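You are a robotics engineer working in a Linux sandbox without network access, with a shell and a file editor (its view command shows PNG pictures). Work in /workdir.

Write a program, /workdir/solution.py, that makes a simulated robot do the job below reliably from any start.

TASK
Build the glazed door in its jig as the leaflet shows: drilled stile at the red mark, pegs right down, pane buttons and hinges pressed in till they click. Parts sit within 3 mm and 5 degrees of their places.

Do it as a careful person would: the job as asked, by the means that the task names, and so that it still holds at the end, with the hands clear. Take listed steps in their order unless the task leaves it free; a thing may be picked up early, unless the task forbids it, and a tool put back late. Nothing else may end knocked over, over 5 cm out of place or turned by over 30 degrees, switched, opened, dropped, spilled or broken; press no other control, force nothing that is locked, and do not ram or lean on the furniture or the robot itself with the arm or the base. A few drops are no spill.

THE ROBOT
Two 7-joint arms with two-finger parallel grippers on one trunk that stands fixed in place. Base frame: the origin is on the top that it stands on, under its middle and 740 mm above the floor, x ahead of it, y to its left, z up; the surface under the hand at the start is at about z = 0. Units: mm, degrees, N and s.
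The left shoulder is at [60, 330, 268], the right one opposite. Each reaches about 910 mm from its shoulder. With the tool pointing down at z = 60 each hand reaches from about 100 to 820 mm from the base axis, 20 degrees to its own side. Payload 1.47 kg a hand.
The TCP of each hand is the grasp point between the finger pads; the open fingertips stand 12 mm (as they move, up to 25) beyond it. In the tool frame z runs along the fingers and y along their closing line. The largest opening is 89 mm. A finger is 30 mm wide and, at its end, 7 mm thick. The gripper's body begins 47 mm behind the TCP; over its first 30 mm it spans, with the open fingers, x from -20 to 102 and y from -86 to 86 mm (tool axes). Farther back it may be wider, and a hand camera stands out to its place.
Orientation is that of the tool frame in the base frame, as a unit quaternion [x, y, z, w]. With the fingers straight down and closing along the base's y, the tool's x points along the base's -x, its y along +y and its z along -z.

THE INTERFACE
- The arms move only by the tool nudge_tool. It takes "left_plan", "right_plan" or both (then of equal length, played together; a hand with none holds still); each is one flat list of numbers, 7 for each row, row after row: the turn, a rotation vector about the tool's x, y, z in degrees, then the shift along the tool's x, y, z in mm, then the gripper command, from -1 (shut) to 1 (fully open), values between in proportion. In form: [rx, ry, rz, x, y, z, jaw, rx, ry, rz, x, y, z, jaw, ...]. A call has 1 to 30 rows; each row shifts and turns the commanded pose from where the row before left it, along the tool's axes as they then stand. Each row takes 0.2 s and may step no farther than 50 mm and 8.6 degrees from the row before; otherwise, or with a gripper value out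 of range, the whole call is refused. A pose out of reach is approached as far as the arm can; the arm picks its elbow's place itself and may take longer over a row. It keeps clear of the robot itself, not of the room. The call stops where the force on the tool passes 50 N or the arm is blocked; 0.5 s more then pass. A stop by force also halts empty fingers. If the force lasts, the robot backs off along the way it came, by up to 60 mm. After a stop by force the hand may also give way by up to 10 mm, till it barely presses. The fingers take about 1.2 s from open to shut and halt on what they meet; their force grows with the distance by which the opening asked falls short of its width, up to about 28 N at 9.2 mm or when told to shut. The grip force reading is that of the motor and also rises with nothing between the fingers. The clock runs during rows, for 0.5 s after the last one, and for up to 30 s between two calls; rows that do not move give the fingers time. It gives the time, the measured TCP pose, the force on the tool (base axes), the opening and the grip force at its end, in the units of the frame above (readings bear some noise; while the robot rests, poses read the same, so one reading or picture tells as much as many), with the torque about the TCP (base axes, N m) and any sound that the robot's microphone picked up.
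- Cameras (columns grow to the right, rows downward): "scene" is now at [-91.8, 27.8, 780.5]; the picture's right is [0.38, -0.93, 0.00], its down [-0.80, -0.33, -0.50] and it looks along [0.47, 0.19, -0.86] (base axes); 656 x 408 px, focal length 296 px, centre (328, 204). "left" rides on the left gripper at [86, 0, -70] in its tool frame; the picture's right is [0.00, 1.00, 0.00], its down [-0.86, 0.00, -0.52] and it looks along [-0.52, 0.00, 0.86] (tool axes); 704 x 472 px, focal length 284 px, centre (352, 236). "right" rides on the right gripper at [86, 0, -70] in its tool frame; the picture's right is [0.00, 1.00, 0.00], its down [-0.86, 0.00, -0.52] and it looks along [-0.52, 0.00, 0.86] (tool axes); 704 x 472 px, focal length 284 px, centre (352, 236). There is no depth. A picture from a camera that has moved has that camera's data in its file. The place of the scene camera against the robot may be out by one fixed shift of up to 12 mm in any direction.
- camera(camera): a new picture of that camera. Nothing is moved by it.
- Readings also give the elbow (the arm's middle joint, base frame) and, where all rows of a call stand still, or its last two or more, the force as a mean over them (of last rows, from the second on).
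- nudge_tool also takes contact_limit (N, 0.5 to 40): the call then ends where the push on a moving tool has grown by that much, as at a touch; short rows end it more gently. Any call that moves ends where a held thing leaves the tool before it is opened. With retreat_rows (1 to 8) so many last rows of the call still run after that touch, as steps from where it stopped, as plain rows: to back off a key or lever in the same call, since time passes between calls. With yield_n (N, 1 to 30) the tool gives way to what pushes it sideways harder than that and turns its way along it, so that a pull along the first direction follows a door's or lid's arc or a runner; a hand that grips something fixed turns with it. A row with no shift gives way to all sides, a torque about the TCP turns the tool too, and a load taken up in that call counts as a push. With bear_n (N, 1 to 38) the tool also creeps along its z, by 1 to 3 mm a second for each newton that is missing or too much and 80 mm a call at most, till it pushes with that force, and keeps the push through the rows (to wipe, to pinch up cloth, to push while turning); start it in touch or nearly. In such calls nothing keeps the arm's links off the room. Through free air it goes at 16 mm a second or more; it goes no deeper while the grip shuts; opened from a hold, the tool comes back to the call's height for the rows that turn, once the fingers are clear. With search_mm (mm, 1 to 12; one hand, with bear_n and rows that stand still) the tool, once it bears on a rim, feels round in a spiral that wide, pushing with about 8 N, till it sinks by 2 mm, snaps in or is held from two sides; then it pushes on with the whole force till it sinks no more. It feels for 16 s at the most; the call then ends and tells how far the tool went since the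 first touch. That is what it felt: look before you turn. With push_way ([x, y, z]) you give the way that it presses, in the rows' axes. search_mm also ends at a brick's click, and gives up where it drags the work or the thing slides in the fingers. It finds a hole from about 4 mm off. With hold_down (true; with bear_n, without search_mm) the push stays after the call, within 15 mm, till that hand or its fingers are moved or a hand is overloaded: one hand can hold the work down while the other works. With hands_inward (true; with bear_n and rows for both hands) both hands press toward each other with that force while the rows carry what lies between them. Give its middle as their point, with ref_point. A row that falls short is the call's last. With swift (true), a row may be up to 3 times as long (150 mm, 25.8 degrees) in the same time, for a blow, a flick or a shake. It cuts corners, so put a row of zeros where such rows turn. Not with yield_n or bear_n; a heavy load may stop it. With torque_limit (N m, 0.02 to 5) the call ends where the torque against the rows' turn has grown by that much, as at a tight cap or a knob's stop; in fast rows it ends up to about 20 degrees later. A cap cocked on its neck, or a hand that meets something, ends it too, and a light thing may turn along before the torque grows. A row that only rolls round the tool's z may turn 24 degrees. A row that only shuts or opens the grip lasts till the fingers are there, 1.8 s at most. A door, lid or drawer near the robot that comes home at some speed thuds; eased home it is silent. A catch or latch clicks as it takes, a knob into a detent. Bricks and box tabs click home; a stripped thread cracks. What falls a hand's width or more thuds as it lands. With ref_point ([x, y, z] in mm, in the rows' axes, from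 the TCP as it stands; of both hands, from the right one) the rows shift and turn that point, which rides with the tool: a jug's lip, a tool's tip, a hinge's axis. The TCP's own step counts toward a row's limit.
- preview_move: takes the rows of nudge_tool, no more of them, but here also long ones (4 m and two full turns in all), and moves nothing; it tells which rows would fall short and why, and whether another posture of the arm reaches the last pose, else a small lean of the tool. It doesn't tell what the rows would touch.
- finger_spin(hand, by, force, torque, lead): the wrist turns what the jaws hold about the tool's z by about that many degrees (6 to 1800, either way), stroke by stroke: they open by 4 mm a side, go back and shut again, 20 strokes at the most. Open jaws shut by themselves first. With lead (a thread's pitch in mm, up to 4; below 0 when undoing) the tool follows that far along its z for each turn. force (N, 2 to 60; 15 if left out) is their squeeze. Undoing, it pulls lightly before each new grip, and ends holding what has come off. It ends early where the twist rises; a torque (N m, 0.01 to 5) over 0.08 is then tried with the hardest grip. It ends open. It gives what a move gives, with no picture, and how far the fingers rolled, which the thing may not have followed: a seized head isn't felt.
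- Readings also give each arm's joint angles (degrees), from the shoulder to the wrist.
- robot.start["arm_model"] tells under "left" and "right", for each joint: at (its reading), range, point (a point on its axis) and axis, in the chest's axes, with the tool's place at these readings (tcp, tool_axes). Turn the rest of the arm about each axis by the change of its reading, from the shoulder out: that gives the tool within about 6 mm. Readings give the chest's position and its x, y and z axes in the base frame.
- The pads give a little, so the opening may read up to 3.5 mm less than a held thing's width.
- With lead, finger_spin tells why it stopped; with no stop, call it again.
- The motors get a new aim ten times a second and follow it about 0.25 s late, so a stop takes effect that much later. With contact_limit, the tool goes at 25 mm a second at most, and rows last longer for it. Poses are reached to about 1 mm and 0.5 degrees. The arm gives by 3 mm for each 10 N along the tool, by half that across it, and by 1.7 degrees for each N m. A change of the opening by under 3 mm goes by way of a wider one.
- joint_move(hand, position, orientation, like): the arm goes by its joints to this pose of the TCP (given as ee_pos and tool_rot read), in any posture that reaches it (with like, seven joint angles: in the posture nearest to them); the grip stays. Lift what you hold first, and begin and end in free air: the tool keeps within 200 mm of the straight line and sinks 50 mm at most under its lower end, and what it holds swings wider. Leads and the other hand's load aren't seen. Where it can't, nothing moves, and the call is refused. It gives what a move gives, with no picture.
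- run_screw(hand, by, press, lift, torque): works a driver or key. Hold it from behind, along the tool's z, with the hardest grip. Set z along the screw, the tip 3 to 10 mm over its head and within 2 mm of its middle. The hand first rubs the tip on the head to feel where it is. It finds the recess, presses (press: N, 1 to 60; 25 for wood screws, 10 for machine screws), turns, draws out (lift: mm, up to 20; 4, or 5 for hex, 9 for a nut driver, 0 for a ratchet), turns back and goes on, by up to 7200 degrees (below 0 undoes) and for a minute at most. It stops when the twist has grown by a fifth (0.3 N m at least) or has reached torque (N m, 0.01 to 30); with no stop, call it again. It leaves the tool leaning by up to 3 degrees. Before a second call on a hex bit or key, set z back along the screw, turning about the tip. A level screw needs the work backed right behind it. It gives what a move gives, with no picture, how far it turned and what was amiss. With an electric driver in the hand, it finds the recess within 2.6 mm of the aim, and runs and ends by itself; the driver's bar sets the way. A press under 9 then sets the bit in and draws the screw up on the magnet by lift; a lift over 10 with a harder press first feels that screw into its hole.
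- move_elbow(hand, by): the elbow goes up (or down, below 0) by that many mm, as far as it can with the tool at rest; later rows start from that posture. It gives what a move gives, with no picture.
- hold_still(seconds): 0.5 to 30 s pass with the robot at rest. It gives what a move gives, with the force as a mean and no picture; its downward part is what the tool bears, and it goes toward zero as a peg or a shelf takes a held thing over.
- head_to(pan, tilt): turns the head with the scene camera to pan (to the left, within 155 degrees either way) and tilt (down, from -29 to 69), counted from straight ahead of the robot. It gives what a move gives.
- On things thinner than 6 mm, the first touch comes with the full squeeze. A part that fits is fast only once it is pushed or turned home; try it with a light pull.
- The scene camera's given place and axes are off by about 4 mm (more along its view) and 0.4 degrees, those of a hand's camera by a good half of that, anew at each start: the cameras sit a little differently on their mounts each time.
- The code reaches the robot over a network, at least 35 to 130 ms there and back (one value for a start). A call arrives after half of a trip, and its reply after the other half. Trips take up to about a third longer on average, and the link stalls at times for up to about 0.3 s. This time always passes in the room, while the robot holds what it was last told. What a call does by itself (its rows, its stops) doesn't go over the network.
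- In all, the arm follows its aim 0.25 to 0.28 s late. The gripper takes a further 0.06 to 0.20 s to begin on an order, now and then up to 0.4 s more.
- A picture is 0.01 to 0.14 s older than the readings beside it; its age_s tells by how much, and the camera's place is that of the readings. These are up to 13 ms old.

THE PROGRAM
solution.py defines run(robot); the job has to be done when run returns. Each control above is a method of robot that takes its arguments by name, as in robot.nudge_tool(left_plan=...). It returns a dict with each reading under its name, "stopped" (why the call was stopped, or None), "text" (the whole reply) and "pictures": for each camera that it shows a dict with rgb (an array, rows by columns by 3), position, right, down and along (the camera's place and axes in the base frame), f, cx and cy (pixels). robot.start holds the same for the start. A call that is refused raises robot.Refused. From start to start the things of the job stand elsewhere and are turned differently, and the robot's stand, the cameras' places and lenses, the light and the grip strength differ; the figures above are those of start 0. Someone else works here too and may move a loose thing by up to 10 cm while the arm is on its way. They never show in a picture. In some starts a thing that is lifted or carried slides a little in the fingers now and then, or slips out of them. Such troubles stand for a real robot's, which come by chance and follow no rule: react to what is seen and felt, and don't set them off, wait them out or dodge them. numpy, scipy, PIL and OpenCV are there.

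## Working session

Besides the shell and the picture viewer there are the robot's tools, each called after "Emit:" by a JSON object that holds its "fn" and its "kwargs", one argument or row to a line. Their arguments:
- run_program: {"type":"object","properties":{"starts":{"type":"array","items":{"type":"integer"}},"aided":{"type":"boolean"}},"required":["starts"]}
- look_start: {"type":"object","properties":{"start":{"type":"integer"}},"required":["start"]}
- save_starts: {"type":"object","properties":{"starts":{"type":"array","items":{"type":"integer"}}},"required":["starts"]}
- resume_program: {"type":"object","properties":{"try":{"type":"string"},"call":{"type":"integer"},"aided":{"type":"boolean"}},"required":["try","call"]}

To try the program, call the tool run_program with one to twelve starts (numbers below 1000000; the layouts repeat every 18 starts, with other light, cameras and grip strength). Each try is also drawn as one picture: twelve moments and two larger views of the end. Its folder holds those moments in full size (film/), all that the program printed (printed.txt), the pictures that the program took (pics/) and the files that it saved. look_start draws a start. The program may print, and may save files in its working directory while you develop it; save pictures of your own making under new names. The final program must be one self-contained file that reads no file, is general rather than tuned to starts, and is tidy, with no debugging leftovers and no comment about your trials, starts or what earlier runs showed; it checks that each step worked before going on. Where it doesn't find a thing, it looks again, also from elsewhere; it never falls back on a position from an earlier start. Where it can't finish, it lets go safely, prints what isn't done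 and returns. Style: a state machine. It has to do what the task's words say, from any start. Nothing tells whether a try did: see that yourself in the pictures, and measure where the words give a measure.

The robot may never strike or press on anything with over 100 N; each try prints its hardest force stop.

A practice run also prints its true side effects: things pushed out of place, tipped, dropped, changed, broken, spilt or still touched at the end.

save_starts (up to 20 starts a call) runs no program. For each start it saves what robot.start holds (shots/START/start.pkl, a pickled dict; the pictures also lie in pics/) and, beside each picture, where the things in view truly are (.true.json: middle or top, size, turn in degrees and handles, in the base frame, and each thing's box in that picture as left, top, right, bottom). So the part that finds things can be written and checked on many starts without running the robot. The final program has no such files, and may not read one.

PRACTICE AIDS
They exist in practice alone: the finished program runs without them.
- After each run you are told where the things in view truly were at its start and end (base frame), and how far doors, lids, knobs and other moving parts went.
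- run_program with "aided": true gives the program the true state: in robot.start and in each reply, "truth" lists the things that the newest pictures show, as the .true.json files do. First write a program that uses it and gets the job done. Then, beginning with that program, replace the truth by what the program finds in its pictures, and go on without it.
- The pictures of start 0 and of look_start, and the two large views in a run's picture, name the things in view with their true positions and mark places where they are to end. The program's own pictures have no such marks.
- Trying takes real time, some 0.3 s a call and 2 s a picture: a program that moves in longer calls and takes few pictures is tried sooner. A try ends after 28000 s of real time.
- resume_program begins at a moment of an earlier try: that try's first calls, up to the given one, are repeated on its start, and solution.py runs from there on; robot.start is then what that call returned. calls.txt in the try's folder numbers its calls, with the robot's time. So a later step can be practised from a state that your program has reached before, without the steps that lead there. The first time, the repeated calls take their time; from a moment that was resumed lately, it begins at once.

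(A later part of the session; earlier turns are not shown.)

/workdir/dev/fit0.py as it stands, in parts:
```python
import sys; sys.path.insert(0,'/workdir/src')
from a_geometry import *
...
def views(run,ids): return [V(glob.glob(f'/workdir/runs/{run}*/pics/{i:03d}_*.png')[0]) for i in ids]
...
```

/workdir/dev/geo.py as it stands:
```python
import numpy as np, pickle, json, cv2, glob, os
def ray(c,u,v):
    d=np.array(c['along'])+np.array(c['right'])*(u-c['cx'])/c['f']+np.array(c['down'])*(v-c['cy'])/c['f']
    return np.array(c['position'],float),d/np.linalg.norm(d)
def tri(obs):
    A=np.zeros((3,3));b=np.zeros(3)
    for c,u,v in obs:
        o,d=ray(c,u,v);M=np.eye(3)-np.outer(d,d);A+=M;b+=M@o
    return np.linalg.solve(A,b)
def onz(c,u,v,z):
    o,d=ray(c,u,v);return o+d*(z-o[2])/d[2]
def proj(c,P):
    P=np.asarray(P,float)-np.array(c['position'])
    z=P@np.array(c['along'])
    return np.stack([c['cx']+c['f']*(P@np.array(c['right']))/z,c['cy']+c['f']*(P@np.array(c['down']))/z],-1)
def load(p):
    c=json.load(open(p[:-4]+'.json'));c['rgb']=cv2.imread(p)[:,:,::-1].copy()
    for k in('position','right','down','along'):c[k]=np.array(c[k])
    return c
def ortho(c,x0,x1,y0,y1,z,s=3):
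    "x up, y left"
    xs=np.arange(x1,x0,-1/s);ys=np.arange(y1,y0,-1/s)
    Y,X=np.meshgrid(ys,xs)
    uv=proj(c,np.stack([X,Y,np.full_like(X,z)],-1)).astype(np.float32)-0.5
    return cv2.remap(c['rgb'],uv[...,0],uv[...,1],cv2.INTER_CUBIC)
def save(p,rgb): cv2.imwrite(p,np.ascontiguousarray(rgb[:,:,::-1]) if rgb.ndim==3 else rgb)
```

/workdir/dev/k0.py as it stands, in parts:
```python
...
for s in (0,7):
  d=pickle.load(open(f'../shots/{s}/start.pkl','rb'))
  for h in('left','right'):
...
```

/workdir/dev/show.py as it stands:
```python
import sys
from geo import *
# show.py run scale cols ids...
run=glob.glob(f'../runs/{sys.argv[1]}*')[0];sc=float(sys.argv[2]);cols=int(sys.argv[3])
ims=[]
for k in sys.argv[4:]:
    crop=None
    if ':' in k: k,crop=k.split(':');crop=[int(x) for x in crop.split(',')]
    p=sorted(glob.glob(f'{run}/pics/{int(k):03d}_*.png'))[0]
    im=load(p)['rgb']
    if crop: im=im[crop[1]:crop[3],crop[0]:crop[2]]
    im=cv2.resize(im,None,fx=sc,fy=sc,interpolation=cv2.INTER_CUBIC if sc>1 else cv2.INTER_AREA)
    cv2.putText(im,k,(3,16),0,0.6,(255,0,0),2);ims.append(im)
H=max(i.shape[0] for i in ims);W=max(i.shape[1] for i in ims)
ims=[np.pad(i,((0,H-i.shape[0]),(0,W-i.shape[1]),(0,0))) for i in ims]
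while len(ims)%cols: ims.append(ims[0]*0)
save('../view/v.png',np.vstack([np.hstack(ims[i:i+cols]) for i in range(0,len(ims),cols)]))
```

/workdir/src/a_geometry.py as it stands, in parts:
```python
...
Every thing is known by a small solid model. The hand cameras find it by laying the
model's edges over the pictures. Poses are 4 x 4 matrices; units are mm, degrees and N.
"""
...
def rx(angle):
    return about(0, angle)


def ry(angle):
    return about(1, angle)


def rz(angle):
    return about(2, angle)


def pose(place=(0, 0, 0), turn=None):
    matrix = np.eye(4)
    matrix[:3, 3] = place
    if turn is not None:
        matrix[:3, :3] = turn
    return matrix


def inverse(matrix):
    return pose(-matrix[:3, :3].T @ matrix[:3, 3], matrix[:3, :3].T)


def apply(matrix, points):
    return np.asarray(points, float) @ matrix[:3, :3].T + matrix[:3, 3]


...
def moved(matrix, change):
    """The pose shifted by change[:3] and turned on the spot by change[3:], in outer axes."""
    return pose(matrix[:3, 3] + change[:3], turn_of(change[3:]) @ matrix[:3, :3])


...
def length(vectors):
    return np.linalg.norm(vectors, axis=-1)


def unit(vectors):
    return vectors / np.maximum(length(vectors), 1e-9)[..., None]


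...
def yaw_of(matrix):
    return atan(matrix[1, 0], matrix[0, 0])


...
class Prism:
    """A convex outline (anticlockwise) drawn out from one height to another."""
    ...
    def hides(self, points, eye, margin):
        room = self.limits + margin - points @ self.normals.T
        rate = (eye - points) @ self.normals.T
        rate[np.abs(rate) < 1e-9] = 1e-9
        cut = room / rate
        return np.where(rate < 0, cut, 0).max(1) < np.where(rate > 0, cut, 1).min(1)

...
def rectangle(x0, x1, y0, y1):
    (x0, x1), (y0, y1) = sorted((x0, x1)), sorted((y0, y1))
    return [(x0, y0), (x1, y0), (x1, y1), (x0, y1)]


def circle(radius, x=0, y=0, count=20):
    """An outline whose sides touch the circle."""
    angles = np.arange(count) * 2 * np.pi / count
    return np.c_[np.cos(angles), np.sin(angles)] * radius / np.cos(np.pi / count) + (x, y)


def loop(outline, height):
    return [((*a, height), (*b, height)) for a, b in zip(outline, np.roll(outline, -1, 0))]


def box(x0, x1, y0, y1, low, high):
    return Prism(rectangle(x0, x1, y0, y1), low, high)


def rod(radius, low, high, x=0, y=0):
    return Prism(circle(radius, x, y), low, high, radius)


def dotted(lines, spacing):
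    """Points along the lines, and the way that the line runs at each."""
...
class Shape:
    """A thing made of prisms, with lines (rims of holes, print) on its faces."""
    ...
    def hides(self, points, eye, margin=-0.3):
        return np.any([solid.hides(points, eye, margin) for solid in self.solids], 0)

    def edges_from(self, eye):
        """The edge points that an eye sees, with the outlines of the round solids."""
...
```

View /workdir/view/v2.png

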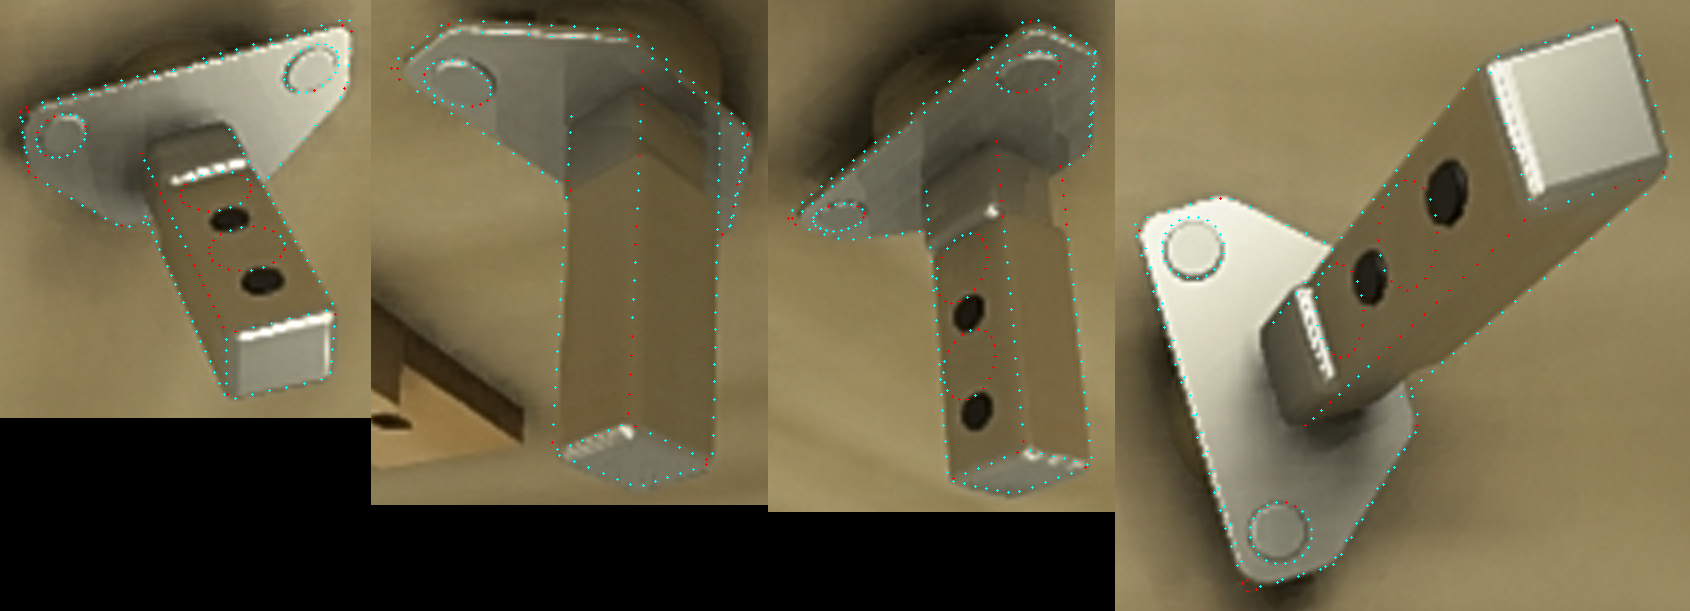

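View /workdir/view/v.png

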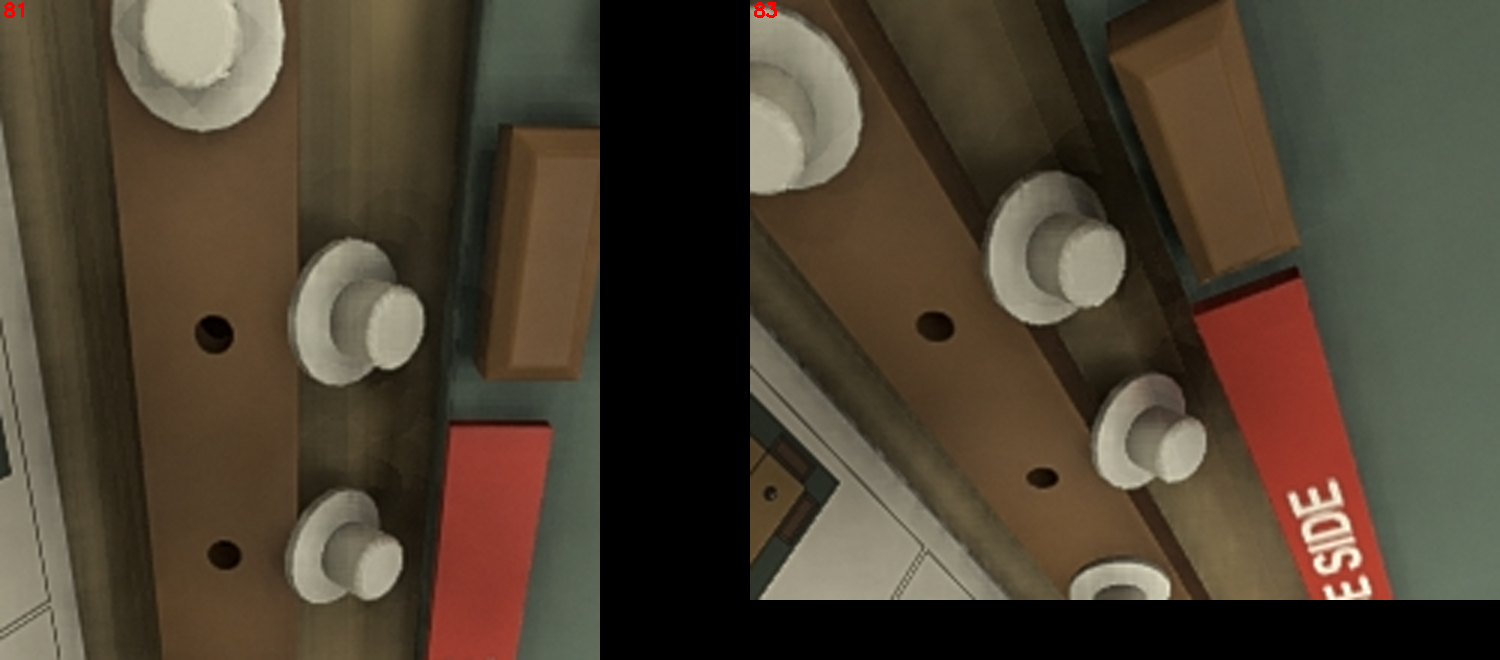

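```bash
cd /workdir
cat > src/b_models.py <<'E'
from a_geometry import *
# --------------------------------------------------------------------------- the workplace
# The jig's frame has its origin on the table under the door's middle, x toward the red mark.

SIDES = (1, -1)
CORNERS = list(itertools.product(SIDES, SIDES))
BED = 12.0
FACE = BED + 18.0
RACK_X, RACK_TOP = 160.0, 14.0
RACK_HOLES = (21.0, 63.0, 105.0, 147.0)
PANE_REST = 14.0
BENCH = (-330.0, 385.0, -560.0, 800.0)


def jig_solids(tall, short):
    """The jig, with its outer and inner blocks up to the given heights."""
    solids = [box(-120, 120, -160, 160, 0, 11), box(101.5, 119.5, -90, 90, 4, 16)]
    for a, b in CORNERS:
        solids += [box(a * 100.5, a * 116, b * 100, b * 136, 4, tall),
                   box(a * 62, a * 98, b * 140.5, b * 156, 4, tall),
                   box(a * 40.2, a * 53.5, b * 36, b * 56, 4, short)]
    return solids


RACK = box(146, 174, -165, 165, 0, RACK_TOP)
JIG = Shape(jig_solids(22.3, 17.2),
            [line for a, b in CORNERS for line in loop(circle(3.35, a * 32, b * 70), 12.3)], 3.5)
JIG_BULK = Shape(jig_solids(26, 20) + [RACK, box(-120, 120, -160, 160, 0, BED)], spacing=50)
LEAFLET = Shape([Prism([(193, 0), (385, 0), (385, 270), (344, 270)], -212, 212)], spacing=50)
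LEAFLET_IN_JIG = pose(turn=rx(90))
WALL = Shape([box(BENCH[1], 900, -2000, 2000, -100, 2000)], spacing=500)
TRUNK = Shape([rod(62, 0, 800), rod(66, 0, 25, 60, 330), rod(66, 0, 25, 60, -330),
               rod(50, 0, 200, 60, 330), rod(50, 0, 200, 60, -330)], spacing=50)

# --------------------------------------------------------------------------- the parts


def stile_shape(drilled):
    solids = [box(-139.9, 139.9, -20, 20, 0, 8.8), box(-99.5, 99.5, -20, 12, 0, 18),
              box(-99.5, 99.5, 0, 26, 0, 13)]
    marks = []
    for a in SIDES:
        solids.append(box(a * 4.3, a * 99.5, 0, 20, 0, 18))
        marks += loop(circle(4.25, a * 120), 8.8)
        if drilled:
            marks += loop(circle(13.3, a * 62, -4, 48), 18)
    return Shape(solids, marks)


def rail_shape():
    solids = [box(-99.7, 99.7, -20, 12, 9.2, 18), box(-59.6, 59.6, -20, 20, 0, 13),
              box(-53.6, 53.6, 0, 26, 0, 13)]
    marks = []
    for a in SIDES:
        solids.append(box(a * 4.3, a * 99.7, 0, 20, 9.2, 18))
        marks += loop(circle(4.25, a * 80), 18) + loop(circle(2.85, a * 32, 13), 18)
    return Shape(solids, marks)


def long_bar_shape():
    solids = [box(-93.6, 93.6, -10, 10, 0, 8.8)]
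    for a in SIDES:
        solids += [box(a * 10.3, a * 93.6, -10, 10, 0, 13), box(a * 10.3, a * 107.5, -4, 4, 13, 18)]
    return Shape(solids, spacing=2)


def short_bar_shape():
    solids = [box(-53.6, 53.6, -10, 10, 9.2, 13), box(-67.5, 67.5, -4, 4, 13, 18)]
    return Shape(solids + [box(a * 10.3, a * 53.6, -10, 10, 0, 13) for a in SIDES], spacing=2)


def hinge_shape():
    plate = [(-12.4, -23), (-10.6, -24.9), (-1.2, -24.9), (14.5, -10.8),
             (14.5, 10.8), (-1.2, 24.9), (-10.6, 24.9), (-12.4, 23)]
    marks = [line for b in SIDES for line in loop(circle(3.6, -7, b * 19, 10), 13.2)]
    marks += [((-0.4, a[0], z + a[1]), (-0.4, b[0], z + b[1]))
              for z in (37.2, 52.2) for a, b in loop(circle(2.6, count=12), 0)]
    return Shape([Prism(plate, 11.3, 12.8), box(-0.3, 12.7, -7, 7, 12, 60.2), rod(12.9, 0, 12)],
                 marks, 1.5)

E
cat > src/c_vision.py <<'E'
from b_models import *
# --------------------------------------------------------------------------- seeing

MOUNT = pose((85.8, 0, -70), ry(-31.11) @ rz(90))
FLAT = (20, 20, 0, 0, 0, 20)


def tip_of(opening):
    """How far the fingertips stand beyond the TCP: the fingers swing on links."""
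    return np.sqrt(55.0 ** 2 - (opening / 2 - 9) ** 2) - 30


def hand_solids(opening):
    """What of the hand blocks its own camera, in the tool frame."""
    tip, pad = tip_of(opening), opening / 2
    solids = [box(-20, 22, -90, 90, -110, -46)]
    for b in SIDES:
        solids += [box(-15, 15, b * (pad + 0.6), b * (pad + 7), tip - 60, tip),
                   box(-15, 15, b * (pad + 0.6), b * (pad + 14), tip - 60, tip - 17),
                   box(-16, 17, b * (pad + 4), b * (pad + 22), -70, tip - 43),
                   box(-16, 17, b * (pad + 4), b * (pad + 55), -70, tip - 54)]
    return solids


def reported_pose(picture):
    axes = np.stack([picture["right"], picture["down"], picture["along"]], 1)
    return pose(picture["position"], Rotation.from_matrix(axes).as_matrix())


class View:
    """A picture with its camera's pose and, for a hand camera, the tool's."""

    def __init__(self, picture, tool=None, mount=MOUNT, opening=89.0):
        self.rgb = np.asarray(picture["rgb"], np.uint8)
        self.focal = picture["f"]
        self.centre = np.array([picture["cx"], picture["cy"]]) - 0.5
        self.tool, self.hand = tool, hand_solids(opening)
        self.pose = reported_pose(picture) if tool is None else tool @ mount
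        self._slopes = None

    @property
    def eye(self):
        return self.pose[:3, 3]

    @property
    def slopes(self):
        """Colour gradients along the columns and the rows, evened for the exposure."""
        if self._slopes is None:
            smooth = cv2.GaussianBlur(self.rgb.astype(np.float32), (0, 0), 0.7)
            smooth *= 120 / max(np.percentile(smooth[::8, ::8], 70), 30) / 8
            self._slopes = cv2.Sobel(smooth, -1, 1, 0), cv2.Sobel(smooth, -1, 0, 1)
        return self._slopes

    def project(self, points):
        local = (points - self.eye) @ self.pose[:3, :3]
        return self.centre + self.focal * local[..., :2] / np.maximum(local[..., 2:], 1e-3)

    def on_level(self, pixels, height):
        """Where the pixels' rays meet a level plane."""
        flat = (np.asarray(pixels, float) - self.centre) / self.focal
        rays = flat @ self.pose[:3, :2].T + self.pose[:3, 2]
        return self.eye + rays * (height - self.eye[2]) / np.minimum(rays[..., 2:], -1e-3)

    def shows(self, points, screens=()):
        """Which points are in the picture and hidden neither by the hand nor by the screens."""
        pixels = self.project(points)
        seen = ((pixels > 4) & (pixels < np.array(self.rgb.shape[1::-1]) - 5)).all(1)
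        if self.tool is not None:
            low = np.flatnonzero(seen & (pixels[:, 1] > self.centre[1]))
            into = inverse(self.tool)
            local, eye = apply(into, points[low]), apply(into, self.eye)
            for solid in self.hand:
                seen[low[solid.hides(local, eye, 1.0)]] = False
        for shape, place in screens:
            into = inverse(place)
            seen[seen] = ~shape.hides(apply(into, points[seen]), apply(into, self.eye))
        return seen

    def nearest_edges(self, pixels, normals, spread):
        """For each pixel, the way along its normal to the likeliest edge, and how clear that is."""
        steps = np.arange(-2.5 * spread - 1, 2.5 * spread + 1.1, 0.5)
        spots = (pixels[:, None] + steps[:, None] * normals[:, None]).astype(np.float32)
        gx, gy = (cv2.remap(slope, spots, None, cv2.INTER_CUBIC) for slope in self.slopes)
        nx, ny = normals.T.astype(np.float32)[:, :, None, None]
        across, along = length(gx * nx + gy * ny), length(gy * nx - gx * ny)
        clear = across ** 2 / (across ** 2 + 25)
        peaks = (across[:, 1:-1] > across[:, :-2]) & (across[:, 1:-1] >= across[:, 2:])
        worth = peaks * ((across > 2 * along) * clear * np.exp(-0.5 * (steps / spread) ** 2))[:, 1:-1]
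        rows, best = np.arange(len(pixels)), worth.argmax(1) + 1
        before, here, after = (across[rows, best + k] for k in (-1, 0, 1))
        found = worth.max(1) > 0
        offsets = steps[best] + 0.25 * (before - after) / np.minimum(before - 2 * here + after, -1e-6)
        return np.where(found, offsets, 0), found * clear[rows, best]


class Trace:
    """The edges of one thing that one view shows, ready to be laid over it."""

    def __init__(self, view, shape, place, screens=(), floor=1.0):
        points, ways = shape.edges_from(apply(inverse(place), view.eye))
        above = apply(place, points)[:, 2] > floor
        seen = above & view.shows(apply(place, points), screens)
        self.view, self.points, self.ways = view, points[seen], ways[seen]
        self.share = seen.sum() / max(above.sum(), 1)

    def compare(self, place, spread):
        """Edge points, pixels moved per mm of their movement, misses in pixels, and weights."""
        view, points = self.view, apply(place, self.points)
        pixels = view.project(points)
        tangents = unit(view.project(apply(place, self.points + 0.1 * self.ways)) - pixels)
        normals = np.c_[-tangents[:, 1], tangents[:, 0]]
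        misses, clear = view.nearest_edges(pixels, normals, spread)
        rates = np.c_[normals * view.focal, -(normals * (pixels - view.centre)).sum(1)]
        rates = rates @ view.pose[:3, :3].T / ((points - view.eye) @ view.pose[:3, 2])[:, None]
        return points, rates, misses, clear / (1 + (misses / (0.7 * spread)) ** 2) ** 2


def traces_of(views, shape, place, screens=(), floor=1.0):
    traces = [Trace(view, shape, place, screens, floor) for view in views]
    return [trace for trace in traces if len(trace.points) >= 8]


def motion_rates(points, rates, pivot):
    return np.c_[rates, np.radians(np.cross(points - pivot, rates))]


class Fit:
    """The pose near a guess at which a shape's edges lie best on the views.

    freedom tells how far the guess may be off in x, y, z and about them; score is the part of
    the edges in view that the pictures bear out, share the most of them that one view shows.
    """

    def __init__(self, shape, guess, views, freedom=FLAT, spreads=(3, 2, 1), screens=(), floor=1.0):
        self.pose, self.score, self.share = guess, 0.0, 0.0
        freedom, change = np.array(freedom, float), np.zeros(6)
        for spread in spreads:
            traces = traces_of(views, shape, self.pose, screens, floor)
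            if not traces:
                return
            for _ in range(3):
                points, rates, misses, weights = map(np.concatenate, zip(
                    *(trace.compare(self.pose, spread) for trace in traces)))
                rows = motion_rates(points, rates, self.pose[:3, 3]) * freedom
                weighted = rows.T * weights / spread ** 2
                change += np.linalg.solve(weighted @ rows + np.eye(6), weighted @ misses - change)
                self.pose = moved(guess, change * freedom)
        self.score = np.concatenate([trace.compare(self.pose, 2)[3] for trace in traces]).mean()
        self.share = max(trace.share for trace in traces)


def calibrate(views, mount, jig):
    """The camera's true mount and the jig's pose, from one hand's views of the empty jig."""
    freedom = np.array([10, 10, 0.3, 0, 0, 5, 2, 2, 2, 0.3, 0.3, 0.3])
    change, first_jig, first_mount = np.zeros(12), jig, mount
    for spread in (6, 5, 4, 3, 2, 2, 1, 1, 1):
        normal, pull = np.eye(12), -change
        for trace in traces_of(views, JIG, jig):
            points, rates, misses, weights = trace.compare(jig, spread)
            own = motion_rates(points, rates, trace.view.eye) @ np.kron(np.eye(2), trace.view.tool[:3, :3])
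            rows = np.c_[motion_rates(points, rates, jig[:3, 3]), -own] * freedom
            weighted = rows.T * weights / (3 * spread) ** 2
            normal, pull = normal + weighted @ rows, pull + weighted @ misses
        change = change + np.linalg.solve(normal, pull)
        jig, mount = moved(first_jig, (change * freedom)[:6]), moved(first_mount, (change * freedom)[6:])
        for view in views:
            view.pose = view.tool @ mount
    return mount, jig


def find_jig(view):
    """The best fit of the jig that a red strip in the view leads to, or None."""
    red, green, blue = np.moveaxis(view.rgb.astype(float), 2, 0)
    mask = ((red > 2 * green) & (red > 2 * blue) & (red > 70)).astype(np.uint8)
    count, labels = cv2.connectedComponents(cv2.dilate(mask, np.ones((7, 7))))
    fits = []
    for label in range(1, count):
        pixels = np.argwhere((labels == label) & (mask > 0))[:, ::-1]
        points = view.on_level(pixels, 16)[:, :2]
        middle, size, angle = cv2.minAreaRect(points.astype(np.float32))
        if 150 < max(size) < 210 and min(size) < 40:
            for yaw in np.array([0, 180]) + angle + (90 if size[0] > size[1] else 0):
                guess = pose((*middle, 0), rz(yaw)) @ pose((-110.5, 0, 0))
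                fits.append(Fit(JIG, guess, [view], (20, 20, 5, 0, 0, 10), (6, 4, 2, 1)))
    return max(fits, key=lambda fit: fit.score, default=None)

E
cat > dev/t_jig.py <<'E'
import sys,pickle,time; sys.path.insert(0,'/workdir/src')
from c_vision import *
import geo
np.set_printoptions(suppress=True,precision=1,linewidth=200)
ims=[]
for s in range(18):
    d=pickle.load(open(f'../shots/{s}/start.pkl','rb'));o=[];t=time.time()
    for k,p in d['pictures'].items():
        v=View(p,None if k=='scene' else reported_pose(p)@inverse(MOUNT));f=find_jig(v)
        o.append(f'{k} {f.pose[:3,3]} {yaw_of(f.pose):.1f} {f.score:.2f} {f.share:.2f}' if f else k+' none')
        if k=='scene' and f:
            xs,ys=np.meshgrid(np.arange(480,-420,-4.),np.arange(900,-700,-4.),indexing='ij')
            im=v.rgb.copy()
            for L in [loop(rectangle(*BENCH),0),loop(rectangle(146,174,-165,165),14),[((195,a,0),(345,a,262)) for a in(-210,210)]]:
                P,_=dotted(L,12)
                for q in v.project(apply(f.pose,P)): cv2.circle(im,(int(round(q[0])),int(round(q[1]))),1,(255,0,255),-1)
            ims.append(cv2.remap(im,v.project(apply(f.pose,np.stack([xs,ys,0*xs],-1))).astype('f4'),None,1))
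    print(s,' | '.join(o),'%.1f'%(time.time()-t))
while len(ims)%4: ims.append(ims[0]*0)
geo.save('../view/v.png',np.vstack([np.hstack(ims[i:i+4]) for i in range(0,len(ims),4)]))
E
cd dev; python3 t_jig.py
```

```text
0 scene none | right [332.6 109.5  -2. ] -0.2 0.61 0.75 | left [330.  109.6  -1.9] 0.1 0.65 0.75 0.3
1 scene [272.   64.2   7.3] -0.1 0.50 1.00 | right [277.   61.5   0.1] 0.2 0.67 0.65 | left [278.3  60.6   0.6] 0.1 0.73 0.48 0.3
2 scene [272.9  53.7   7.3] -0.8 0.53 1.00 | right [281.8  60.2  -1.2] -0.2 0.64 0.49 | left [279.7  60.8  -2.1] -0.0 0.79 0.35 0.3
3 scene [283.   61.4   4.7] -0.1 0.49 1.00 | right [278.2  58.    2.2] 0.1 0.70 0.44 | left [281.6  61.8  -2.2] 0.1 0.69 0.64 0.3
4 scene none | right [ 471.1 -291.8   -3.3] 44.8 0.53 1.00 | left [ 473.9 -288.4    0.6] 45.0 0.73 0.68 0.2
5 scene [328.2 110.2   5.6] -0.2 0.51 1.00 | right [330.9 109.5   0.9] -0.3 0.58 0.75 | left [327.7 106.1  -0.8] 0.1 0.54 0.74 0.4
6 scene [331.4 120.9   4.8] 0.1 0.58 1.00 | right [327.4 110.9  -1.3] -0.1 0.71 0.53 | left [330.5 113.   -3.1] 0.0 0.66 0.72 0.4
7 scene none | right [ 509.3 -326.2   -0.8] 45.1 0.55 1.00 | left [ 509.  -327.4   -1.1] 45.0 0.72 0.88 0.2
8 scene [332.2 105.3   9.8] -0.0 0.51 1.00 | right [326.5 111.9   4.1] 0.0 0.66 0.73 | left [329.1 109.9  -1.8] 0.1 0.60 0.76 0.4
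9 scene [284.   58.5   9.4] 0.2 0.57 1.00 | right [279.9  61.7  -0.3] -0.0 0.68 0.52 | left [275.3  61.2   0.8] -0.2 0.69 0.56 0.3
10 scene none | right [331.   10.3  -1. ] 0.1 0.57 0.55 | left [328.3   8.6   0.4] -0.2 0.55 0.79 0.2
11 scene none | right [280.4  60.   -4.7] 0.1 0.69 0.69 | left [279.8  62.2  -2. ] -0.1 0.63 0.57 0.2
12 scene none | right [331.    9.2  -0.4] -0.2 0.64 0.63 | left [327.    8.9  -2.5] -0.2 0.68 0.63 0.2
13 scene [321.4 -85.9  11.2] -0.2 0.50 1.00 | right [331.9 -91.1  -3.5] -0.1 0.60 0.76 | left [328.2 -91.7   1.5] 0.1 0.70 0.73 0.4
14 scene [ 326.2 -290.6    4.2] -0.3 0.45 1.00 | right [ 327.9 -292.4    0.5] -0.1 0.59 0.80 | left [ 327.5 -292.9   -0.1] -0.1 0.73 0.67 0.4
15 scene [271.4  58.7   8. ] -0.2 0.56 1.00 | right [277.6  61.5   5.5] 0.0 0.68 0.65 | left [281.3  59.1   0.7] 0.1 0.67 0.56 0.4
16 scene none | right [1222.3  589.9    0.2] 156.3 0.94 0.05 | left [331.5   7.   -4.3] -0.2 0.54 0.68 0.3
17 scene none | right [281.7  60.6  -3.2] -0.2 0.68 0.59 | left [280.8  57.7   1.8] 0.1 0.65 0.57 0.2
```

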